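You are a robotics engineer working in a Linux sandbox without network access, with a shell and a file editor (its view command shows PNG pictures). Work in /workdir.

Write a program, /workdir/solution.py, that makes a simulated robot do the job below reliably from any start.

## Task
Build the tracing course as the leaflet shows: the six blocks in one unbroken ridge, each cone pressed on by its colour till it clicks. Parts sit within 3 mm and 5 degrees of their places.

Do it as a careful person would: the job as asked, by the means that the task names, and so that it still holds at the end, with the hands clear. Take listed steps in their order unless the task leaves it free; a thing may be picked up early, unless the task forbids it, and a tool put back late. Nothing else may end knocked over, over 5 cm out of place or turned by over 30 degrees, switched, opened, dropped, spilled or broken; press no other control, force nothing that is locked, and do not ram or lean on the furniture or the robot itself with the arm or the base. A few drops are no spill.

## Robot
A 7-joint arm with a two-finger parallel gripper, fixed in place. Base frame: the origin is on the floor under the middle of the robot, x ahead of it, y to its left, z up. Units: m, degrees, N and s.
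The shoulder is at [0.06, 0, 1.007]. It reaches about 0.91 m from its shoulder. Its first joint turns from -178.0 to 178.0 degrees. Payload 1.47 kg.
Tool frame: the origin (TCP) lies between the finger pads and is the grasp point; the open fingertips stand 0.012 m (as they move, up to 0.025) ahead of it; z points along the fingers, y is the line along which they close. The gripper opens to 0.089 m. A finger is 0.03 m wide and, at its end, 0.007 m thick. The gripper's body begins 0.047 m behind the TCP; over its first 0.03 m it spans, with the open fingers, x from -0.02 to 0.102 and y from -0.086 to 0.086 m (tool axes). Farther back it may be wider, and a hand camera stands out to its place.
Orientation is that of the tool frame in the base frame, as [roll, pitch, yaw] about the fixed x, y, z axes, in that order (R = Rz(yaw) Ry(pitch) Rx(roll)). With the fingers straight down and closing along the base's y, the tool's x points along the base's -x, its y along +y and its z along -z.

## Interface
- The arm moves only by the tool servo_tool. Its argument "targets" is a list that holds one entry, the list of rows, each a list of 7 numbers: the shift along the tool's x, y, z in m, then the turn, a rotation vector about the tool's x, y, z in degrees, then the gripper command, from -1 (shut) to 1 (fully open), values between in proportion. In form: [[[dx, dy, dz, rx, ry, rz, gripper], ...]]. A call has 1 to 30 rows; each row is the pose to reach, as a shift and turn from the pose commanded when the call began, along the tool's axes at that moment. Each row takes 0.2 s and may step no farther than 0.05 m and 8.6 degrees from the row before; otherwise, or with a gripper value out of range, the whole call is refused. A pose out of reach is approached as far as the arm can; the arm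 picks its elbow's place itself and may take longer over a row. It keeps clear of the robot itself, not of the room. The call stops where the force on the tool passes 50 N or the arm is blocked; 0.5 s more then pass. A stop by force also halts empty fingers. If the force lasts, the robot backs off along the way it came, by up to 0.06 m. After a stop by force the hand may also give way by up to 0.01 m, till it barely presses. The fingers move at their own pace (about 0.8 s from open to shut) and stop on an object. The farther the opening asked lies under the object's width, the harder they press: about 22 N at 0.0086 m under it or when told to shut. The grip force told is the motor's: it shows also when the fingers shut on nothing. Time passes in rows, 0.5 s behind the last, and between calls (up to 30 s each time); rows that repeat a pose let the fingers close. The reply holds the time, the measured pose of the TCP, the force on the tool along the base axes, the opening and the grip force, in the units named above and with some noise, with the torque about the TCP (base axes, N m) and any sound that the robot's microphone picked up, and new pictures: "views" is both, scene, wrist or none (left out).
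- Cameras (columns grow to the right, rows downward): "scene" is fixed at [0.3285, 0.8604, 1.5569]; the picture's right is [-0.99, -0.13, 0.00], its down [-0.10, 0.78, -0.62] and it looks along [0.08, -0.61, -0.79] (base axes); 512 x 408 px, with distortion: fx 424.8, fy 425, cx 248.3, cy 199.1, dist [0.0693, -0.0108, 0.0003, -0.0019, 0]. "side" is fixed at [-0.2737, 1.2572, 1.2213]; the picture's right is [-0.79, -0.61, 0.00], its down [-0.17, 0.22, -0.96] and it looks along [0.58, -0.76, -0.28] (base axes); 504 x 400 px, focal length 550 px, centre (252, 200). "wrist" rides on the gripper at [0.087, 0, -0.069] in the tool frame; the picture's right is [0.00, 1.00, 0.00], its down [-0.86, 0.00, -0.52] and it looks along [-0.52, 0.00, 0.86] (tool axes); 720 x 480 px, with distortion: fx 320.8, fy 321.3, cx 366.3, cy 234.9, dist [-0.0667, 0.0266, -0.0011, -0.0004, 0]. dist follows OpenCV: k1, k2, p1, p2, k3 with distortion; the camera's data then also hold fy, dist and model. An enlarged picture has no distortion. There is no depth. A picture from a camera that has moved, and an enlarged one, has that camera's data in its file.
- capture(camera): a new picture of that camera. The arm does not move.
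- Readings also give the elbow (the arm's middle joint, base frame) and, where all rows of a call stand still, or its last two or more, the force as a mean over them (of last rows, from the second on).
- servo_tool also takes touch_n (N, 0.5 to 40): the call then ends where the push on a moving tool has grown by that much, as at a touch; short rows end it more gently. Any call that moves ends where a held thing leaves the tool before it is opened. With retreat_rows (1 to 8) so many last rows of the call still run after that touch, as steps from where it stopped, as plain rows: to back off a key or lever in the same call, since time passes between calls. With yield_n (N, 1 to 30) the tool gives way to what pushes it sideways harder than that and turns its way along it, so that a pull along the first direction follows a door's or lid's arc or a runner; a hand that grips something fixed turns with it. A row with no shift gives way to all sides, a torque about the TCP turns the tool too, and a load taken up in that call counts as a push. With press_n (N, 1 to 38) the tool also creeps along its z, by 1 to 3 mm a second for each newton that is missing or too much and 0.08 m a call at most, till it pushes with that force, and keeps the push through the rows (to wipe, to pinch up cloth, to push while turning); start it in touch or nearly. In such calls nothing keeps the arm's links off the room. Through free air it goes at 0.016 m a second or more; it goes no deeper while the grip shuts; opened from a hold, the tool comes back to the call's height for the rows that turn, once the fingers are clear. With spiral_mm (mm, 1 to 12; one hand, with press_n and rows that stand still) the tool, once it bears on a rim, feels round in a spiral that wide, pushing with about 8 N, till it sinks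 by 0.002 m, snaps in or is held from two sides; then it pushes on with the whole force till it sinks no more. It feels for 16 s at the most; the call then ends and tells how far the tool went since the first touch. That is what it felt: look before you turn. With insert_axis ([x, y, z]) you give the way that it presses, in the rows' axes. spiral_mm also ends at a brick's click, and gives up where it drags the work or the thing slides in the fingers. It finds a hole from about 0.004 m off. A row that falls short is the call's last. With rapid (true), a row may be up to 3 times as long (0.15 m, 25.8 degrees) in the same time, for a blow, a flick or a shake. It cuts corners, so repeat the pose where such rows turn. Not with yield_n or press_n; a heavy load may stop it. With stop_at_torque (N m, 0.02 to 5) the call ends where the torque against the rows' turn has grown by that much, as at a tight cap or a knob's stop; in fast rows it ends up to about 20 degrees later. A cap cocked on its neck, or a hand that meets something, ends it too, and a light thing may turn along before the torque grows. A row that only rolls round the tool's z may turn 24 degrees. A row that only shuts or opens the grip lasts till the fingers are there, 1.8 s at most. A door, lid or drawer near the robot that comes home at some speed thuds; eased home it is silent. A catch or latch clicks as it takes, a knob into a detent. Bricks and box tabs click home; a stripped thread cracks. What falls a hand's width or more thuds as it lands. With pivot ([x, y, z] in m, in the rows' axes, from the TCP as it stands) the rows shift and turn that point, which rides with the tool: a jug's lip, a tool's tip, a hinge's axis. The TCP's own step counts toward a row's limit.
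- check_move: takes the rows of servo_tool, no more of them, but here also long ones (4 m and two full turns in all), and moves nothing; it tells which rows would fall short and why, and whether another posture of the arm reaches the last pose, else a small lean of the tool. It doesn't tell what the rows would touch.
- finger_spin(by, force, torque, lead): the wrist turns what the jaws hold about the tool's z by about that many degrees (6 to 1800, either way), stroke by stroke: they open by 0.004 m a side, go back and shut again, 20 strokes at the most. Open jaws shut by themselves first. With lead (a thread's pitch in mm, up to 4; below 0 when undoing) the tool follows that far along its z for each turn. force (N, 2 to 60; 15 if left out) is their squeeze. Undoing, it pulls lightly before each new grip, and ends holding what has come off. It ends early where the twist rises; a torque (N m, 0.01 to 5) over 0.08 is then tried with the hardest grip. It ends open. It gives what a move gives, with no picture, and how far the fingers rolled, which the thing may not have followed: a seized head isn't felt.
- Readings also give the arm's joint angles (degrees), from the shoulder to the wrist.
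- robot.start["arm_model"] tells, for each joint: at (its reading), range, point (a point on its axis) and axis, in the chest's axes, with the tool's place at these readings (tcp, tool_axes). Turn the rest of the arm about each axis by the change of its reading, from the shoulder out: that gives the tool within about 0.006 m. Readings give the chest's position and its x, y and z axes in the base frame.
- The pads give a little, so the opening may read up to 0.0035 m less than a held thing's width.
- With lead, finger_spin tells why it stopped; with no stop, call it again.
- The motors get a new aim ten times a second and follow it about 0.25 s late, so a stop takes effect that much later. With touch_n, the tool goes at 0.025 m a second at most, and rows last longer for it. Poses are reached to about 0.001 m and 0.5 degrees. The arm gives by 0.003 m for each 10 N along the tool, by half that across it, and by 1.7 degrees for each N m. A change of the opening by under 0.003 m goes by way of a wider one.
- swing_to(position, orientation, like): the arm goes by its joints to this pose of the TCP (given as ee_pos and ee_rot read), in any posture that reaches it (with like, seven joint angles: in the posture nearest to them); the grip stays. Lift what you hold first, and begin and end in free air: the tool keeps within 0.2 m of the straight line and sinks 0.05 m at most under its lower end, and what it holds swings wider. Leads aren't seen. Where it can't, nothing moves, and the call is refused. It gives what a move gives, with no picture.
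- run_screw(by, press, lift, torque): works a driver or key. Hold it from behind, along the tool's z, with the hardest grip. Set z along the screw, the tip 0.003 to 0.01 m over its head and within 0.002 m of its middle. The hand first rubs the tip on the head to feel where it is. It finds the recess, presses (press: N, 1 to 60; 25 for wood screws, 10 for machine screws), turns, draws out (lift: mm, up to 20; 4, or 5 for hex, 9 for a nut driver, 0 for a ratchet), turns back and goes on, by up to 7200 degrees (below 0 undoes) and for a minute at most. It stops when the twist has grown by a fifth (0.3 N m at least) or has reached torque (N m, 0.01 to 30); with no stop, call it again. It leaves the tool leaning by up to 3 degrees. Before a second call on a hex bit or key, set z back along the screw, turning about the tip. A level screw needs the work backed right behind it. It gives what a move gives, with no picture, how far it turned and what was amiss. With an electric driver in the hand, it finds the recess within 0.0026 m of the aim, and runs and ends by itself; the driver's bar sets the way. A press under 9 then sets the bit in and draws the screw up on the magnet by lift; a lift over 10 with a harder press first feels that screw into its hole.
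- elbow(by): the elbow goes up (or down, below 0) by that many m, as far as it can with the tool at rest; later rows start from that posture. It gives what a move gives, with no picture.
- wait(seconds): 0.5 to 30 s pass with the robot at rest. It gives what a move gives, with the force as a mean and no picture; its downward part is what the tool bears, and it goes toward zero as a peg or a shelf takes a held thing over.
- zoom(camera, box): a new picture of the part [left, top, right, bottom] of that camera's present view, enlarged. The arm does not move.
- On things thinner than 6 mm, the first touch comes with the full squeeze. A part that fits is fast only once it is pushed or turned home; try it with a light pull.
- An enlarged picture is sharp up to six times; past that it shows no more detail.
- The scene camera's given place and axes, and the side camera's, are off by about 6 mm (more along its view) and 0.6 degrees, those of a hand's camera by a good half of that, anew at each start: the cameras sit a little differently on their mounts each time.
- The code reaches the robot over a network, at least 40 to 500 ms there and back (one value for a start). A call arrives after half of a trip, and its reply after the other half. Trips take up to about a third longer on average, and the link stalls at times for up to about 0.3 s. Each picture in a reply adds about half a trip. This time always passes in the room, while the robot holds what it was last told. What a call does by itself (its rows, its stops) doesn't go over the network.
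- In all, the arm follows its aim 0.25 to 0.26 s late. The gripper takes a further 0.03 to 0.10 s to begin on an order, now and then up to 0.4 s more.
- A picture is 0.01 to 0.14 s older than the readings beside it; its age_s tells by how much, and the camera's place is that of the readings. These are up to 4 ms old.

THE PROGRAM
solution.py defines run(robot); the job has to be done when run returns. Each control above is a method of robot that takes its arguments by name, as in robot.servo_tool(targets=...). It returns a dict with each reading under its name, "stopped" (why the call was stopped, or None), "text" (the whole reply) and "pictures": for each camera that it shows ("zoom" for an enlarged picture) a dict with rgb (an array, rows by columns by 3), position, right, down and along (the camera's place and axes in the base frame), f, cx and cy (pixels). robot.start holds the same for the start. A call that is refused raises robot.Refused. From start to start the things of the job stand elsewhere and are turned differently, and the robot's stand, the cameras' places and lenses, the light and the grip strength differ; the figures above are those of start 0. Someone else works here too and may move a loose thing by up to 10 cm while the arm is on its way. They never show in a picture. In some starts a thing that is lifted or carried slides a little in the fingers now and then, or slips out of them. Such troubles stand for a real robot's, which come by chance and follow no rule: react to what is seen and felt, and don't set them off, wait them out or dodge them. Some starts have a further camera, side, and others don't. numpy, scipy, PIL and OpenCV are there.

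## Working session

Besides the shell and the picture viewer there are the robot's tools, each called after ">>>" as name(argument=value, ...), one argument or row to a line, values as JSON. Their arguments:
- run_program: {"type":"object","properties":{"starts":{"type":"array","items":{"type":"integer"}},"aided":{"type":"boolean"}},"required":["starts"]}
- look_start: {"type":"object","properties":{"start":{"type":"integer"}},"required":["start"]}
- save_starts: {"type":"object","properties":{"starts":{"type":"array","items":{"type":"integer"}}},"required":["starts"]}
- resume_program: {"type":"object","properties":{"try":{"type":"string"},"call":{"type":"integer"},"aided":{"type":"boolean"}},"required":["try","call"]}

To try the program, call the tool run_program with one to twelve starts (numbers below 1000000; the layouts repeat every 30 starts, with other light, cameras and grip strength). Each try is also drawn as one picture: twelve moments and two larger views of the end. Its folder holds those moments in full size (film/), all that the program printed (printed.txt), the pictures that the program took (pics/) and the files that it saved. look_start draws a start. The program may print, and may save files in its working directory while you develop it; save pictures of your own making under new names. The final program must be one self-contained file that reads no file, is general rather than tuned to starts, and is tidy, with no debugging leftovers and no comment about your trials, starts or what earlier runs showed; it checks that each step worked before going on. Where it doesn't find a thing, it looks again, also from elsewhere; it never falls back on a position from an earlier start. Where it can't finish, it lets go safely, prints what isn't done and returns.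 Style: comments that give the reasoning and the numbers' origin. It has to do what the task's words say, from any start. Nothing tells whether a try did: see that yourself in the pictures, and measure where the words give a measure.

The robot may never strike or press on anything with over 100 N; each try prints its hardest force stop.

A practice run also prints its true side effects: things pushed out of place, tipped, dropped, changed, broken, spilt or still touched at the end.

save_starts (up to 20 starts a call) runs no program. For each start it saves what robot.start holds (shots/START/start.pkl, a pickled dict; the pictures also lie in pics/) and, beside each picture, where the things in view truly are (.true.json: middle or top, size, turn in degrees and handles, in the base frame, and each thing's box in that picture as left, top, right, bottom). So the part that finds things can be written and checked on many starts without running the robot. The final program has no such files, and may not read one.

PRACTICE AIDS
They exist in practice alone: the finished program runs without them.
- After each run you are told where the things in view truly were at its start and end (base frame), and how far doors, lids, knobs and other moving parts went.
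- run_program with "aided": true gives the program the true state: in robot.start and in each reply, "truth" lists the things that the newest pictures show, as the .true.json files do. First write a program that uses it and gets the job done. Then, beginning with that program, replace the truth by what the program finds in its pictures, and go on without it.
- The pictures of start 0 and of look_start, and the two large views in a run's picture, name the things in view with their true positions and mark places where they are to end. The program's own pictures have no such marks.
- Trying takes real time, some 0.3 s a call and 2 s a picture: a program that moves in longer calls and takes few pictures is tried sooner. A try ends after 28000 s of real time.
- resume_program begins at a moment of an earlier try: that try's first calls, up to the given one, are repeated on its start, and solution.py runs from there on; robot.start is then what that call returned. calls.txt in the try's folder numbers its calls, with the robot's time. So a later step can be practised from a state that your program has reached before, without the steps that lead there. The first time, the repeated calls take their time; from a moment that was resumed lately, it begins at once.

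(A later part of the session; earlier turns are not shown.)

```bash
cd /workdir && ls -la . src w && cat src/a_head.py && cat src/b_shapes.py
```

```text
.:
total 36
drwxr-xr-x  8 agent agent 4096 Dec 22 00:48 .
drwxr-xr-x 22 root  root  4096 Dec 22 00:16 ..
drwxr-xr-x  2 agent agent 4096 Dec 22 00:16 pics
drwxr-xr-x  9 agent agent 4096 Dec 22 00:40 runs
drwxr-xr-x 32 agent agent 4096 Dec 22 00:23 shots
-rw-r--r--  1 agent agent 3860 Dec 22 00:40 solution.py
drwxr-xr-x  2 agent agent 4096 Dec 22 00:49 src
drwxr-xr-x  3 agent agent 4096 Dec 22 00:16 start0
drwxr-xr-x  2 agent agent 4096 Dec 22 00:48 w

src:
total 32
drwxr-xr-x 2 agent agent  4096 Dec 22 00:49 .
drwxr-xr-x 8 agent agent  4096 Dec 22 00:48 ..
-rw-r--r-- 1 agent agent  2690 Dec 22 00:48 a_head.py
-rw-r--r-- 1 agent agent 11602 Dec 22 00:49 b_shapes.py
-rw-r--r-- 1 agent agent  7192 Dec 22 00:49 d_arm.py

w:
total 13380
drwxr-xr-x 2 agent agent    4096 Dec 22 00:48 .
drwxr-xr-x 8 agent agent    4096 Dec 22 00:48 ..
-rw-r--r-- 1 agent agent     777 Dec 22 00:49 armtest.py
-rw-r--r-- 1 agent agent    1062 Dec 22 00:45 col.py
-rw-r--r-- 1 agent agent    1358 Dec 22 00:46 col2.py
-rw-r--r-- 1 agent agent    1457 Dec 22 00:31 dev0.py
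-rw-r--r-- 1 agent agent  689904 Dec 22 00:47 m.png
-rw-r--r-- 1 agent agent 1437917 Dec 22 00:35 m2.png
-rw-r--r-- 1 agent agent 2959904 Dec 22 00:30 m_scene0.png
-rw-r--r-- 1 agent agent 2947503 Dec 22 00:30 m_scene1.png
-rw-r--r-- 1 agent agent 2829264 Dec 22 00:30 m_side0.png
-rw-r--r-- 1 agent agent 2792905 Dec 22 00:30 m_side1.png
-rw-r--r-- 1 agent agent    1030 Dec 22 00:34 rect.py
-rw-r--r-- 1 agent agent    1838 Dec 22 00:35 rect2.py
"""Build the tracing course: six blocks in the leaflet's order, then the two cones.

The hand camera surveys the bench and known shapes are fitted to its pictures; the
same fit calibrates the camera's mount. Every part is then taken with a grasp that a
collision and reach search allows, stood upright first if need be, measured in the
fingers, and pressed onto its tenon or pin. Lengths are in m, angles in degrees.
"""
import itertools

import cv2
import numpy as np
from scipy import ndimage
from scipy.optimize import linear_sum_assignment
from scipy.spatial import ConvexHull
from scipy.spatial.transform import Rotation

MM = 0.001
X, Y, Z = np.eye(3)


class Trouble(Exception):
    """A step did not work; the caller looks again and tries anew."""


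# ---------------------------------------------------------------- rigid motions

def frame(R=np.eye(3), p=(0, 0, 0)):
    """4x4 pose(s) from rotation(s) and position(s)."""
    R, p = np.asarray(R, float), np.asarray(p, float)
    T = np.zeros(np.broadcast_shapes(R.shape[:-2], p.shape[:-1]) + (4, 4))
    T[..., :3, :3], T[..., :3, 3], T[..., 3, 3] = R, p, 1
    return T


def rot(vector):
    """Rotation matrix (or matrices) of rotation vector(s) in degrees."""
    vector = np.asarray(vector, float)
    R = Rotation.from_rotvec(vector.reshape(-1, 3), degrees=True).as_matrix()
    return R.reshape(vector.shape[:-1] + (3, 3))


def rotvec(R):
    """Rotation vector(s) in degrees of rotation matrix (or matrices)."""
    vector = Rotation.from_matrix(R.reshape(-1, 3, 3)).as_rotvec(degrees=True)
    return vector.reshape(R.shape[:-2] + (3,))


def inv(T):
    return np.linalg.inv(T)


def apply(T, points):
    """Points (n, 3) moved by pose(s) T."""
    return points @ np.swapaxes(T[..., :3, :3], -1, -2) + T[..., None, :3, 3]


def shifted(T, shift):
    return frame(T[..., :3, :3], T[..., :3, 3] + shift)


def nudged(T, step):
    """T shifted by step[:3] and turned about its own origin by step[3:] (radians)."""
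    return frame(rot(np.degrees(step[..., 3:])) @ T[..., :3, :3], T[..., :3, 3] + step[..., :3])


def norm(v):
    return np.linalg.norm(v, axis=-1)


def unit(v):
    return v / np.maximum(norm(v), 1e-12)[..., None]


def angle(a, b):
    return np.degrees(np.arccos(np.clip(np.sum(unit(a) * unit(b), -1), -1, 1)))


def swing(a, b):
    """The smallest rotation that takes direction a to direction b."""
    return rot(unit(np.cross(a, b)) * np.asarray(angle(a, b))[..., None])


def flat(x, y, z, yaw):
    return frame(rot(np.multiply.outer(yaw, Z)), np.stack(np.broadcast_arrays(x, y, z), -1))


def grid(*axes):
    return np.stack(np.meshgrid(*axes, indexing='ij'), -1).reshape(-1, len(axes))


# ---------------------------------------------------------------- shapes

# Mixes of white-balanced R, G, B that are high on a thing and low on what is
# beside it, so that its outline is the steepest fall of that mix.
ORANGE, GREEN, RED = (1, 0, -1.6), (-1.3, 1.15, 0), (1, -1.3, 0)
BLUE, PAPER, BRIGHT = (-1, 0, 1), (-0.3, 0, 1), (0.33, 0.34, 0.33)
ANY = (0, 0, 0)                 # any change of colour counts


class Shape:
    """A rigid thing as the cameras and the hand meet it.

    edges: rows of point, tangent, outward direction, a normal that must face the
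    camera, a normal that must face away, and the colour mix of that edge.
    pieces: convex parts, as corner lists and as planes, for hiding and drawing.
    skin: points all over the surface, for collision checks.
    """

    def __init__(self, mix=ANY, pitch=2.5 * MM):
        self.mix, self.pitch = mix, pitch
        self.edges, self.skin = np.zeros((0, 6, 3)), np.zeros((0, 3))
        self.pieces, self.planes = [], []

    def edge(self, a, b, out, facing, away, mix=None):
        count = max(1, round(norm(b - a) / self.pitch))
        rows = np.empty((count, 6, 3))
        rows[:, 0] = a + np.outer((np.arange(count) + 0.5) / count, b - a)
        rows[:, 1:] = unit(b - a), out, facing, away, self.mix if mix is None else mix
        self.edges = np.concatenate([self.edges, rows])

    def outline(self, rings):
        """Silhouette edges of the solid whose cross-sections are these polygons."""
        rings = np.asarray(rings, float)
        levels, k = rings.shape[:2]
        points = rings.reshape(-1, 3)
        faces = [list(range(k))[::-1], list(range(k * (levels - 1), k * levels))]
        for i, j in itertools.product(range(levels - 1), range(k)):
            faces.append([i * k + j, i * k + (j + 1) % k,
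                          (i + 1) * k + (j + 1) % k, (i + 1) * k + j])
        areas = [np.cross(points[f], np.roll(points[f], -1, 0)).sum(0) for f in faces]
        sense = np.sign(sum(a @ points[f[0]] for a, f in zip(areas, faces)))
        normal = {pair: sense * unit(a) for a, f in zip(areas, faces)
                  for pair in zip(f, f[1:] + f[:1])}
        for (i, j), n in normal.items():
            m = normal[j, i]
            if sense * np.cross(n, m) @ (points[j] - points[i]) > 0:      # convex edge
                self.edge(points[i], points[j], n + m, n, m)

    def marking(self, corners, mix):
        """Edges of a flat polygon that faces up and stands out in this mix."""
        for a, b in zip(corners, np.roll(corners, -1, 0)):
            self.edge(a, b, (a + b) / 2 - corners.mean(0), Z, -Z, mix)

    def piece(self, corners):
        corners = np.asarray(corners, float).reshape(-1, 3)
        self.pieces.append(corners)
        self.planes.append(np.unique(ConvexHull(corners).equations.round(6), axis=0))

    def cover(self, pitch):
        """Fill in the skin: the corners and a net of points on every piece's faces."""
        points = []
        for corners in self.pieces:
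            for a, b, c in corners[ConvexHull(corners).simplices]:
                n = int(max(norm(b - a), norm(c - a), norm(c - b)) / pitch * 1.5) + 2
                uv = grid(*[np.linspace(0, 1, n)] * 2)
                points.append(a + uv[uv.sum(1) < 1.001] @ [b - a, c - a])
        self.corners = np.concatenate(self.pieces)
        self.corners = self.corners[ConvexHull(self.corners).vertices]
        points = np.concatenate(points)
        keep = np.unique(np.round(points / pitch), axis=0, return_index=True)[1]
        self.skin = np.concatenate([self.corners, points[keep]])


def rectangle(length, width, z=0.0, x=0.0, y=0.0):
    signs = np.array([[-1, -1, 0], [1, -1, 0], [1, 1, 0], [-1, 1, 0]])
    return signs * [length / 2, width / 2, 0] + [x, y, z]


def circle(radius, z=0.0, x=0.0, count=20):
    a = np.arange(count) * 2 * np.pi / count
    return np.c_[x + radius * np.cos(a), radius * np.sin(a), np.full(count, z)]


# All sizes below were measured on enlarged pictures of the kit. A part's frame has
# its origin in the middle of its underside and its x along the row, green to red.
BLOCK_LENGTH, BLOCK_WIDTH, LINE_WIDTH = 34 * MM, 22 * MM, 3 * MM
CONE_RADIUS, CONE_SHOULDER, CONE_HEIGHT = 9.4 * MM, 30 * MM, 44 * MM
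TENON_X, PIN_X = (np.arange(6) - 2.5) * 35 * MM, 124 * MM
TENON_HEIGHT, PIN_HEIGHT = 8.5 * MM, 10 * MM
BASE_LENGTH, BASE_WIDTH, BASE_THICK, BASE_FEET = 276 * MM, 64 * MM, 10 * MM, 2 * MM
BOARD_LENGTH, BOARD_WIDTH, BOARD_THICK = 330 * MM, 310 * MM, 12 * MM
LEAFLET_WIDTH, LEAFLET_LEAN, LEAFLET_HEIGHT = 420 * MM, 139 * MM, 263 * MM


class Part(Shape):
    """A block or cone, with its seat in the base's frame."""

    def __init__(self, name, colour, mix, seat_x):
        super().__init__(mix)
        self.name, self.colour = name, colour
        self.seat = frame(p=seat_x * X)
        self.is_cone = colour != 'orange'


def make_block(name, seat_x, u, heights):
    """A block whose ridge has these heights (mm) at the shares u of its length."""
    part = Part(name + ' block', 'orange', ORANGE, seat_x)
    ridge = np.c_[(np.array(u) - 0.5) * BLOCK_LENGTH, np.zeros(len(u)), np.array(heights) * MM]
    side = Y * BLOCK_WIDTH / 2
    part.profile = np.concatenate([ridge, ridge[[-1, 0]] * [1, 1, 0]])
    part.outline([part.profile - side, part.profile + side])
    part.line = []                  # points and normals of the black line on the ridge
    for a, b in zip(ridge, ridge[1:]):
        n = unit(np.cross(b - a, Y))
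        for y in (Y * LINE_WIDTH / 2, -Y * LINE_WIDTH / 2):
            part.edge(a + y, b + y, -y, n, -n)
        count = max(1, round(norm(b - a) / (3 * MM)))
        part.line += [(a + (b - a) * (i + 0.5) / count, n) for i in range(count)]
    part.line = np.array(part.line)
    slopes = np.diff(ridge[:, 2]) / np.diff(ridge[:, 0])
    cuts = [0, *(np.flatnonzero(np.diff(slopes) > 1e-6) + 1), len(u) - 1]      # at dents
    for i, j in zip(cuts, cuts[1:]):
        face = np.concatenate([ridge[i:j + 1], ridge[[i, j]] * [1, 1, 0]])
        part.piece([face - side, face + side])
    part.cover(4 * MM)
    inner = grid(np.arange(-16, 17, 2) * MM, [0], np.arange(1, 60, 2) * MM)
    inner = inner[inner[:, 2] < np.interp(inner[:, 0], ridge[:, 0], ridge[:, 2])]
    part.centre = inner.mean(0)
    # Where two pads can meet it: closing axis, width, and the area (in 2 mm cells)
    # that both opposite faces share.
    ends = grid([0], np.arange(-10, 11, 2) * MM, np.arange(1, min(heights[0], heights[-1]), 2) * MM)
    part.holds = [(Y, BLOCK_WIDTH, inner), (X, BLOCK_LENGTH, ends)]
    part.spins = np.eye(4)[None]
    return part


def make_cone(colour, mix, seat_x):
    part = Part(colour + ' cone', colour, mix, seat_x)
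    rings = [circle(CONE_RADIUS), circle(CONE_RADIUS, CONE_SHOULDER), circle(0.8 * MM, CONE_HEIGHT)]
    part.outline(rings)
    part.piece(rings)
    part.cover(4 * MM)
    part.centre = Z * 18 * MM
    part.line = np.zeros((0, 2, 3))
    part.holds = [(Y, 2 * CONE_RADIUS, grid([0], [0], np.arange(1, 30, 2) * MM))]
    part.spins = flat(0, 0, 0, np.arange(0, 360, 15.0))     # turns that change nothing
    return part


def make_parts():
    """The parts in the leaflet's order. Neighbours' ends are of equal height."""
    u = np.linspace(0, 1, 13)
    bulge, ripple = np.sin(np.pi * u), np.sin(2 * np.pi * u)
    ridges = [('ramp', [0, 1], [18, 34]),
              ('arch', u, 34 - 8 * u + 14.5 * bulge),
              ('step', [0, 0.42, 0.58, 1], [26, 26, 50, 50]),
              ('hollow', u, 50 - 8 * u - 15.5 * bulge),
              ('peak', [0, 0.34, 1], [42, 58, 30]),
              ('wave', u, 30 - 8 * u + 5.5 * ripple)]
    blocks = [make_block(name, x, shares, heights)
              for x, (name, shares, heights) in zip(TENON_X, ridges)]
    return blocks + [make_cone('green', GREEN, -PIN_X), make_cone('red', RED, PIN_X)]


def make_base():
    """Origin in the middle of the plate's top; the colour patches lie toward -y."""
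    base = Shape(pitch=3 * MM)
    top = rectangle(BASE_LENGTH, BASE_WIDTH)
    base.piece([top, top - Z * BASE_THICK])
    for a, b in zip(top, np.roll(top, -1, 0)):
        out = unit(np.cross(b - a, Z))
        base.edge(a, b, out, Z, out)
        # A near edge counts only where the side below it shows broadly enough not
        # to blur with it.
        base.edge(a, b, out, Z, 0.5 * Z - out)
    for x in TENON_X:
        shoulder = rectangle(18 * MM, 10 * MM, 7 * MM, x)
        base.piece([shoulder, shoulder * [1, 1, 0], rectangle(15 * MM, 7 * MM, TENON_HEIGHT, x)])
        base.marking(shoulder, BRIGHT)
    base.pitch = 1.5 * MM           # the patches are the crispest edges: weigh them more
    for x, mix in ((-PIN_X, GREEN), (PIN_X, RED)):
        base.piece([circle(4 * MM, z, x, 8) for z in (0, PIN_HEIGHT)])
        base.marking(rectangle(22 * MM, 14 * MM, 0, x, -22 * MM), mix)
    base.cover(4 * MM)
    return base


def make_board():
    board = Shape(BLUE, 8 * MM)
    top = rectangle(BOARD_LENGTH, BOARD_WIDTH)
    board.piece([top, top - Z * BOARD_THICK])
    board.marking(top, BLUE)
    board.cover(6 * MM)
    return board


def make_leaflet():
    """Origin in the middle of the sheet's lower edge; it leans back toward +y."""
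    leaflet = Shape(PAPER, 8 * MM)
    left, right = X * -LEAFLET_WIDTH / 2 + Z * 2 * MM, X * LEAFLET_WIDTH / 2 + Z * 2 * MM
    up = np.array([0, LEAFLET_LEAN, LEAFLET_HEIGHT])
    front = unit(np.cross(X, up))
    leaflet.edge(left, right, -up, front, -front)
    for corner in (left, right):    # higher up, the sides show against the white wall
        leaflet.edge(corner, corner + 0.4 * up, corner, front, -front)
    sheet = np.array([left, right, right + up, left + up])
    leaflet.piece([sheet, sheet + Y * 3 * MM])
    leaflet.cover(8 * MM)
    return leaflet


# The hand in the tool frame, measured on side views of it.
FULL_GAP, PAD_WIDTH, PAD_LENGTH = 89 * MM, 30 * MM, 41 * MM


def finger_tip(gap):
    """How far the tips stand ahead of the TCP: they ride on links 55 mm long."""
    return np.sqrt(54.7 ** 2 - (gap / MM / 2 - 9.5) ** 2) * MM - 29.7 * MM


def hand_boxes(shut, wide):
    """Boxes (n, low/high, xyz) round the hand as its gap goes from shut to wide.

    The first FINGER_BOXES are the pads and their backings.
    """
    a, b = shut / 2 / MM, wide / 2 / MM
    back, tip = finger_tip(wide) / MM, finger_tip(shut) / MM
    finger = [[(-15, a, back - 41), (15, b + 7, tip)],
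              [(-8.5, a + 6, back - 45), (8.5, b + 13, tip - 9)],
              [(-15, a + 1, -55), (15, b + 18, tip - 42)],          # knuckle
              [(-9, a + 10, back - 68), (9, b + 32, tip - 52)],     # outer link
              [(-7, a + 25, -95), (7, b + 51, tip - 66)]]
    boxes = []
    for (x0, y0, z0), (x1, y1, z1) in finger:
        boxes += [[(x0, y0, z0), (x1, y1, z1)], [(x0, -y1, z0), (x1, -y0, z1)]]
    boxes += [[(-28, -52, -90), (28, 52, -47)],                     # body
              [(-39, -54, -200), (39, 54, -90)],
              [(-56, -18, -124), (-30, 18, -82)],                   # box on its back
              [(30, -8, -134), (90, 8, -92)],                       # camera stalk
              [(74, -18, -106), (112, 18, -68)]]                    # camera
    return np.array(boxes) * MM


FINGER_BOXES = 4


def box_corners(boxes):
    return np.array([grid(*box.T) for box in boxes])


def make_hand(gap):
    """The fingers and the body's front, as far as they hide things from the camera."""
    hand = Shape()
    for corners in box_corners(hand_boxes(gap, gap)[:-4]):
        hand.piece(corners)
    return hand
```

```bash
cd /workdir && cat src/d_arm.py && cat w/dev0.py && ls runs shots | head -60
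```

```text
# ---------------------------------------------------------------- the arm

ROW_SHIFT, ROW_TURN, CALL_ROWS = 0.04, 8.0, 30      # a little under the rows' limits


class Arm:
    """Kinematics from the robot's own model, and moves in base coordinates."""

    def __init__(self, robot):
        self.robot = robot
        model = robot.start['arm_model']
        chest = frame(np.transpose(robot.start['chest axes']), robot.start['chest position'])
        self.rest = np.array(model['at'])
        self.points = apply(chest, np.array(model['point']))
        self.axes = unit(np.array(model['axis']) @ chest[:3, :3].T)
        self.tcp = chest @ frame(np.transpose(model['tool_axes']), model['tcp'])
        self.low, self.high = np.transpose(model['range']) + [[4], [-4]]
        self.low[3] = 38            # the elbow is straight at 23: keep 6 mm of reach in hand
        self.shoulder = self.points[0]
        self.grip = 1.0
        self.read(robot.start)

    def read(self, reply):
        R = Rotation.from_euler('xyz', reply['ee_rot'], degrees=True).as_matrix()
        self.pose = frame(R, reply['ee_pos'])
        self.joints = np.array(reply['joint angles'], float)
        self.gap = reply['finger_gap']
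        self.force = np.array(reply.get('mean force', reply['contact_force']))
        self.stopped, self.heard = reply['stopped'], reply.get('heard', '')

    def chain(self, joints):
        """For postures (n, 7): each joint's place and axis, and the tool's pose."""
        turns = rot(self.axes * (joints - self.rest)[..., None])
        links = frame(turns, self.points - np.einsum('njab,jb->nja', turns, self.points))
        for i in range(1, 7):
            links[:, i] = links[:, i - 1] @ links[:, i]
        R = links[..., :3, :3]
        return (np.einsum('njab,jb->nja', R, self.points) + links[..., :3, 3],
                np.einsum('njab,jb->nja', R, self.axes), links[:, 6] @ self.tcp)

    def solve(self, poses, joints=None, steps=30):
        """Postures that reach the poses (n, 4, 4), and whether they do.

        Without postures to start from, it takes the usual one: the arm in the
        upright plane through the wrist, and the last joint wherever it falls.
        """
        free = joints is None
        if free:
            out = poses[:, :3, 3] - 0.2 * poses[:, :3, 2] - self.shoulder
            joints = np.tile([0.0, 20, 0, 100, 0, 55, 0], (len(poses), 1))
            joints[:, 0] = np.degrees(np.arctan2(out[:, 1], out[:, 0]))
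            tool = self.chain(joints)[2][:, :3, :3]
            rest = np.swapaxes(swing(tool[..., 2], poses[:, :3, 2]) @ tool, 1, 2) @ poses[:, :3, :3]
            joints[:, 6] = np.degrees(np.arctan2(rest[:, 1, 0], rest[:, 0, 0]))
        weight = np.array([1, 1, 1, 0.3, 0.3, 0.3])             # 1 rad counts as 0.3 m
        for step in range(steps + 1):
            points, axes, tool = self.chain(joints)
            turn = rotvec(poses[:, :3, :3] @ np.swapaxes(tool[:, :3, :3], 1, 2))
            error = np.c_[poses[:, :3, 3] - tool[:, :3, 3], np.radians(turn)] * weight
            if step == steps:
                return joints, norm(error) < 1.5 * MM
            J = np.concatenate([np.cross(axes, tool[:, None, :3, 3] - points), axes], 2) * weight
            # The spare freedom keeps the elbow up and the forearm unrolled; a joint
            # at its end leaves the work to the others.
            wish = np.radians(joints) * [0, 0, -0.2, 0, -0.05, 0, 0] * (step < steps - 4)
            push = np.einsum('njk,nk->nj', J, error)
            J[((joints <= self.low) & (push < 0)) | ((joints >= self.high) & (push > 0))] = 0
            rest = error - np.einsum('njk,nj->nk', J, wish)
            gram = np.swapaxes(J, 1, 2) @ J + 2e-4 * np.eye(6)
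            change = np.degrees(wish + (J @ np.linalg.solve(gram, rest[..., None]))[..., 0])
            joints = joints + change / np.maximum(1, abs(change).max(1, keepdims=True) / 20)
            if free and step < steps // 2:
                joints[:, 6] = (joints[:, 6] + 180) % 360 - 180
            joints = np.clip(joints, self.low, self.high)

    def follow(self, path, joints):
        """Postures along a path of near poses, or None if the arm cannot follow it."""
        postures = []
        for pose in path:
            found, reached = self.solve(pose[None], joints[None], steps=6)
            if not reached[0] or abs(found[0] - joints).max() > 40:
                return None
            joints = found[0]
            postures.append(joints)
        return np.array(postures)

    def rows(self, path):
        steps = inv(self.pose) @ np.asarray(path)
        return np.c_[steps[:, :3, 3], rotvec(steps[:, :3, :3]), np.full(len(steps), self.grip)]

    def can_follow(self, path):
        """The robot's own verdict on reach and on clashes with itself."""
        picks = np.unique(np.linspace(0, len(path) - 1, 24).round().astype(int))
        reply = self.robot.check_move(targets=[self.rows(np.asarray(path)[picks]).tolist()])
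        return 'would fall short' not in reply

    def call(self, rows, **options):
        self.read(self.robot.servo_tool(targets=[np.asarray(rows).tolist()], **options))

    def run(self, path, **options):
        """Go through near poses and settle; ends early, with .stopped set, at a stop.

        Rows count from the commanded pose, which in free air is the measured one.
        """
        path = [*path, path[-1]]
        while path:
            rows = self.rows(path[:CALL_ROWS])
            turned = norm(rows[:, 3:6]) > 170           # a rotation vector wraps at 180
            count = np.argmax(turned) if turned.any() else len(rows)
            self.call(rows[:count], **options)
            path = [] if self.stopped else path[count:]

    def move(self, pose, shift=ROW_SHIFT, **options):
        self.run(line(self.pose, pose, shift), **options)

    def stay(self, rows=1, **options):
        """Rows that stand still: unlike a move, they add no error to the pose."""
        self.call([[0, 0, 0, 0, 0, 0, self.grip]] * rows, **options)

    def set_gap(self, gap):
        """Ask for this opening from the next call on."""
        self.grip = float(np.clip(2 * gap / FULL_GAP - 1, -1, 1))

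    def swing_to(self, pose, joints):
        angles = Rotation.from_matrix(pose[:3, :3]).as_euler('xyz', degrees=True)
        try:
            self.read(self.robot.swing_to(position=pose[:3, 3].tolist(),
                                          orientation=angles.tolist(), like=joints.tolist()))
        except self.robot.Refused as refusal:
            raise Trouble(f'the arm cannot swing there ({refusal})') from None


def line(a, b, shift=ROW_SHIFT, laps=0):
    """Poses from a (left out) to b, a row apart; laps adds full turns about the tool's z."""
    lean = swing(a[:3, 2], b[:3, 2])
    rest = (lean @ a[:3, :3]).T @ b[:3, :3]
    roll = np.degrees(np.arctan2(rest[1, 0], rest[0, 0])) + 360 * laps
    lean, way = rotvec(lean), b[:3, 3] - a[:3, 3]
    count = int(max(norm(way) / shift, np.hypot(norm(lean), roll) / ROW_TURN)) + 1
    s = np.arange(1, count + 1)[:, None] / count
    return frame(rot(s * lean) @ a[:3, :3] @ rot(s * roll * Z), a[:3, 3] + s * way)

import numpy as np, cv2, pickle
from scipy.spatial.transform import Rotation as Ro
CAMP=np.array([0.087,0,-0.069]); CAMR=np.array([[0,1,0],[-0.8555,0,-0.5179],[-0.5179,0,0.8555]]).T
def view(target,dist,az,off):
    """camera looks at target, heading az (deg), off = angle from straight down"""
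    a=np.radians(az); o=np.radians(off)
    h=np.array([np.cos(a),np.sin(a),0]); z=np.array([0,0,1.])
    along=h*np.sin(o)-z*np.cos(o); down=h*np.cos(o)+z*np.sin(o); right=np.cross(down,along)
    R=np.c_[right,down,along]@CAMR.T
    p=np.array(target)-dist*along-R@CAMP
    return p,R
def swing(robot,p,R,**k):
    return robot.swing_to(position=list(map(float,p)),orientation=list(map(float,Ro.from_matrix(R).as_euler('xyz',degrees=True))),**k)
def proj(pic,P):
    R=np.c_[pic['right'],pic['down'],pic['along']]
    q=(np.atleast_2d(P)-pic['position'])@R
    return q[:,:2]/q[:,2:]*pic['f']+[pic['cx'],pic['cy']]
def pose(r): return np.array(r['ee_pos']),Ro.from_euler('xyz',r['ee_rot'],degrees=True).as_matrix()
def move(robot,r,p,R,g,step=0.04,hold=0,**k):
    p0,R0=pose(r); d=R0.T@(np.array(p)-p0); w=Ro.from_matrix(R0.T@R).as_rotvec(degrees=True)
    n=int(max(1,np.ceil(np.linalg.norm(d)/step),np.ceil(np.linalg.norm(w)/8)))
    rows=[[*map(float,d*i/n),*map(float,w*i/n),g] for i in range(1,n+1)]
    rows+=[rows[-1]]*hold
    return robot.servo_tool(targets=[rows],**k)
def down(yaw): return Ro.from_euler('xyz',[180,0,yaw],degrees=True).as_matrix()
runs:
003_start0
004_start0
005_start12
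006_start12
007_start12
008_start4
009_start4

shots:
0
1
10
11
12
13
14
15
16
17
18
19
2
20
21
22
23
24
25
26
27
28
29
3
4
5
6
7
8
9
```

```bash
cd /workdir && cat solution.py; python3 -c "
import pickle
s=pickle.load(open('shots/0/start.pkl','rb'))
for k,v in s.items():
    if k=='pictures':
        for c,p in v.items(): print(c,{a:(b.shape if a=='rgb' else b) for a,b in p.items()})
    else: print(k,v)
"; cat shots/0/pics/000_scene.true.json | head -c 2500
```

```text
import numpy as np, cv2, pickle
from scipy.spatial.transform import Rotation as Ro
CAMP=np.array([0.087,0,-0.069]); CAMR=np.array([[0,1,0],[-0.8555,0,-0.5179],[-0.5179,0,0.8555]]).T
def view(target,dist,az,off):
    """camera looks at target, heading az (deg), off = angle from straight down"""
    a=np.radians(az); o=np.radians(off)
    h=np.array([np.cos(a),np.sin(a),0]); z=np.array([0,0,1.])
    along=h*np.sin(o)-z*np.cos(o); down=h*np.cos(o)+z*np.sin(o); right=np.cross(down,along)
    R=np.c_[right,down,along]@CAMR.T
    p=np.array(target)-dist*along-R@CAMP
    return p,R
def swing(robot,p,R,**k):
    return robot.swing_to(position=list(map(float,p)),orientation=list(map(float,Ro.from_matrix(R).as_euler('xyz',degrees=True))),**k)
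def proj(pic,P):
    R=np.c_[pic['right'],pic['down'],pic['along']]
    q=(np.atleast_2d(P)-pic['position'])@R
    return q[:,:2]/q[:,2:]*pic['f']+[pic['cx'],pic['cy']]
def pose(r): return np.array(r['ee_pos']),Ro.from_euler('xyz',r['ee_rot'],degrees=True).as_matrix()
def move(robot,r,p,R,g,step=0.04,hold=0,**k):
    p0,R0=pose(r); d=R0.T@(np.array(p)-p0); w=Ro.from_matrix(R0.T@R).as_rotvec(degrees=True)
    n=int(max(1,np.ceil(np.linalg.norm(d)/step),np.ceil(np.linalg.norm(w)/8)))
    rows=[[*map(float,d*i/n),*map(float,w*i/n),g] for i in range(1,n+1)]
    rows+=[rows[-1]]*hold
    return robot.servo_tool(targets=[rows],**k)
def down(yaw): return Ro.from_euler('xyz',[180,0,yaw],degrees=True).as_matrix()
def G(gap): return gap/0.089*2-1
def brief(tag,r): print(tag,r['time_s'],r['ee_pos'],r['ee_rot'],'F',r.get('mean force') or r['contact_force'],'gap',r['finger_gap'],'stop',r['stopped'],r.get('heard',''))
def run(robot):
    D=[]
    r=robot.start
    cmd=dict(r)
    def go(p,yaw,g,**k):
        nonlocal r,cmd
        r=move(robot,cmd,p,down(yaw),g,**k); cmd=dict(ee_pos=list(p),ee_rot=[180,0,yaw]); return r
    go([0.459,-0.438,0.88],180,G(0.04)); brief('a',r)
    for i in range(4): brief('wait',robot.wait(seconds=0.5))
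    for i in range(5): go([0.459,-0.438,0.88],180,G(0.04)); brief('zero',r)
    for i in range(5): go([0.459,-0.438,0.88-0.002*(i+1)],180,G(0.04),hold=2); brief('2mm',r)
    for i in range(3): go([0.459,-0.438,0.87-0.02*(i+1)],180,G(0.04),hold=2); brief('20mm',r); brief('wait',robot.wait(seconds=1))
    go([0.459,-0.438,0.752+0.012+0.025],180,G(0.04),hold=1)
    go([0.459,-0.438,0.752+0.012+0.025],180,-1,hold=4); brief('closed',r)
    go([0.459,-0.438,0.86],180,-1); go([0.474,-0.35,0.86],180,-1)
    go([0.474,-0.35,0.764+0.037+0.014],180,-1,hold=2); brief('hover',r)
    r=robot.servo_tool(targets=[[[0,0,0,0,0,0,-1]]*3],press_n=3,spiral_mm=3); brief('spiral',r); print(r['text'])
    for f in (5,8,11,14,17):
        r=robot.servo_tool(targets=[[[0,0,0,0,0,0,-1]]*8],press_n=f); brief('press %d'%f,r)
        if r.get('heard'): break
    print(r['text'])
    r=robot.servo_tool(targets=[[[0,0,0,0,0,0,G(0.035)]]*3]); brief('open',r)
    cmd=dict(r)
    go([0.474,-0.35,0.88],180,G(0.04))
    go([0.392,-0.455,0.88],188,G(0.04))
    go([0.392,-0.455,0.752+0.012+0.025],188,G(0.04),hold=1); brief('at arch',r)
    go([0.392,-0.455,0.752+0.012+0.025],188,-1,hold=4); brief('closed',r)
    go([0.392,-0.455,0.86],188,-1,hold=2); brief('lifted',r)
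    go([0.35+0.0525,-0.35,0.86],180,-1)
    go([0.35+0.0525,-0.35,0.764+0.037+0.014],180,-1,hold=2); brief('hover',r)
    r=robot.servo_tool(targets=[[[0,0,0,0,0,0,-1]]*3],press_n=6,spiral_mm=3); brief('spiral',r); print(r['text'])
    r=robot.servo_tool(targets=[[[0,0,-0.004,0,0,0,-1]]*3]); brief('up',r)
    for d in ([0.0005,0],[0.0005,0],[0.0005,0],[-0.002,0],[-0.0005,0],[-0.0005,0],[0.0015,0.0005],[0,0.0005],[0,0.0005],[0,-0.002],[0,-0.0005],[0,-0.0005],[0,0.0015]):
        r=robot.servo_tool(targets=[[[*d,0,0,0,0,-1]]*4]); brief(str(d),r)
    r=robot.servo_tool(targets=[[[0,0,0,0,0,0,G(0.035)]]*3]); brief('open',r)
stopped None
text time_s: 0.0
ee_pos: [0.1318, 0.4121, 1.078]
ee_rot: [180.0, 0.0, 180.0]
contact_force: [0.7, -0.2, 0.1]
torque: [0.0, 0.0, 0.03]
finger_gap: 0.089
grasp_force: 0.0
joint angles: [80.0, -11.8, 0.1, 111.2, 0.0, 80.5, -99.9]
elbow: [0.0608, -0.0094, 1.3061]
chest position: [0.0003, -0.0001, 1.0072]
chest axes: [[1.0, 0.0004, 0.0], [-0.0004, 1.0, 0.0], [0.0, 0.0, 1.0]]
time_s 0.0
ee_pos [0.1318, 0.4121, 1.078]
ee_rot [180.0, 0.0, 180.0]
contact_force [0.7, -0.2, 0.1]
torque [0.0, 0.0, 0.03]
finger_gap 0.089
grasp_force 0.0
joint angles [80.0, -11.8, 0.1, 111.2, 0.0, 80.5, -99.9]
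elbow [0.0608, -0.0094, 1.3061]
chest position [0.0003, -0.0001, 1.0072]
chest axes [[1.0, 0.0004, 0.0], [-0.0004, 1.0, 0.0], [0.0, 0.0, 1.0]]
scene {'position': array([0.3285, 0.8604, 1.5569]), 'right': array([-0.9915, -0.13  ,  0.    ]), 'down': array([-0.1022,  0.7798, -0.6177]), 'along': array([ 0.0803, -0.6124, -0.7864]), 'f': 424.8, 'cx': 248.3, 'cy': 199.1, 'fy': 425.0, 'dist': array([ 0.0693, -0.0108,  0.0003, -0.0019,  0.    ]), 'model': 'radial', 'age_s': 0.102, 'rgb': (408, 512, 3)}
wrist {'position': array([0.0452, 0.4114, 1.1474]), 'right': array([-2.e-04,  1.e+00, -1.e-04]), 'down': array([8.555e-01, 1.000e-04, 5.179e-01]), 'along': array([ 0.5179,  0.    , -0.8555]), 'f': 320.8, 'cx': 366.3, 'cy': 234.9, 'fy': 321.3, 'dist': array([-0.0667,  0.0266, -0.0011, -0.0004,  0.    ]), 'model': 'radial', 'age_s': 0.048, 'rgb': (480, 720, 3)}
side {'position': array([-0.2737,  1.2572,  1.2213]), 'right': array([-0.7933, -0.6088,  0.    ]), 'down': array([-0.1708,  0.2226, -0.9598]), 'along': array([ 0.5844, -0.7615, -0.2806]), 'f': 549.5, 'cx': 252.0, 'cy': 200.0, 'age_s': 0.057, 'rgb': (400, 504, 3)}
arm_model {'at': [80.01, -11.76, 0.09, 111.22, 0.01, 80.54, -99.93], 'range': [[-175.0, 175.0], [-116.0, 118.0], [-175.0, 175.0], [-3.0, 181.0], [-175.0, 175.0], [-95.0, 178.0], [-175.0, 175.0]], 'point': [[0.06, 0.0, 0.0], [0.06, 0.0, 0.0], [0.0496, -0.0588, 0.2868], [0.0585, -0.0082, 0.2975], [0.1188, 0.3372, 0.3177], [0.1188, 0.3372, 0.3177], [0.1318, 0.412, 0.2207]], 'axis': [[0.0, 0.0, 1.0], [-0.9848, 0.1734, 0.0], [-0.0354, -0.2008, 0.979], [-0.9851, 0.172, -0.0003], [0.1697, 0.9717, -0.1643], [-0.9851, 0.172, -0.0001], [0.0001, 0.0001, -1.0]], 'slides': [False, False, False, False, False, False, False], 'tcp': [0.1318, 0.412, 0.0709], 'tool_axes': [[-1.0, -0.0004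, -0.0001], [-0.0004, 1.0, 0.0001], [0.0001, 0.0001, -1.0]]}
{"time_s": 0.0, "things": [{"name": "course base", "centre": [0.436, 0.131, 0.751], "size": [0.276, 0.064, 0.022], "yaw": 6.0, "tilt": 0, "foot_top_z": [0.74, 0.762], "box": [188, 159, 298, 182]}, {"name": "ramp block", "centre": [0.248, 0.218, 0.769], "size": [0.034, 0.022, 0.034], "yaw": -143.0, "tilt": 0, "foot_top_z": [0.752, 0.786], "box": [307, 188, 326, 209]}, {"name": "arch block", "centre": [0.505, 0.392, 0.775], "size": [0.034, 0.022, 0.045], "yaw": -82.0, "tilt": 0, "foot_top_z": [0.752, 0.797], "box": [189, 240, 202, 260]}, {"name": "step block", "centre": [0.326, 0.582, 0.754], "size": [0.034, 0.022, 0.05], "yaw": 93.0, "tilt": 130, "foot_top_z": [0.725, 0.783], "box": [262, 333, 276, 368]}, {"name": "hollow block", "centre": [0.483, 0.206, 0.777], "size": [0.034, 0.022, 0.05], "yaw": 18.0, "tilt": 0, "foot_top_z": [0.752, 0.802], "box": [212, 172, 228, 193]}, {"name": "peak block", "centre": [0.251, 0.378, 0.781], "size": [0.034, 0.022, 0.058], "yaw": 66.0, "tilt": 0, "foot_top_z": [0.752, 0.81], "box": [304, 241, 323, 268]}, {"name": "wave block", "centre": [0.521, 0.274, 0.769], "size": [0.034, 0.022, 0.034], "yaw": 17.0, "tilt": 0, "foot_top_z": [0.752, 0.785], "box": [192, 197, 208, 215]}, {"name": "start cone", "centre": [0.542, 0.545, 0.762], "size": [0.019, 0.019, 0.044], "yaw": -115.0, "tilt": 0, "foot_top_z": [0.74, 0.784], "box": [156, 309, 167, 324]}, {"name": "finish cone", "centre": [0.412, 0.278, 0.774], "size": [0.019, 0.019, 0.044], "yaw": -16.0, "tilt": 0, "foot_top_z": [0.752, 0.796], "box": [241, 204, 249, 219]}, {"name": "course kit board", "centre": [0.4, 0.35, 0.746], "size": [0.33, 0.31, 0.012], "yaw": -90.0, "tilt": 0, "foot_top_z": [0.74, 0.752], "box": [160, 180, 317, 323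]}]}
```

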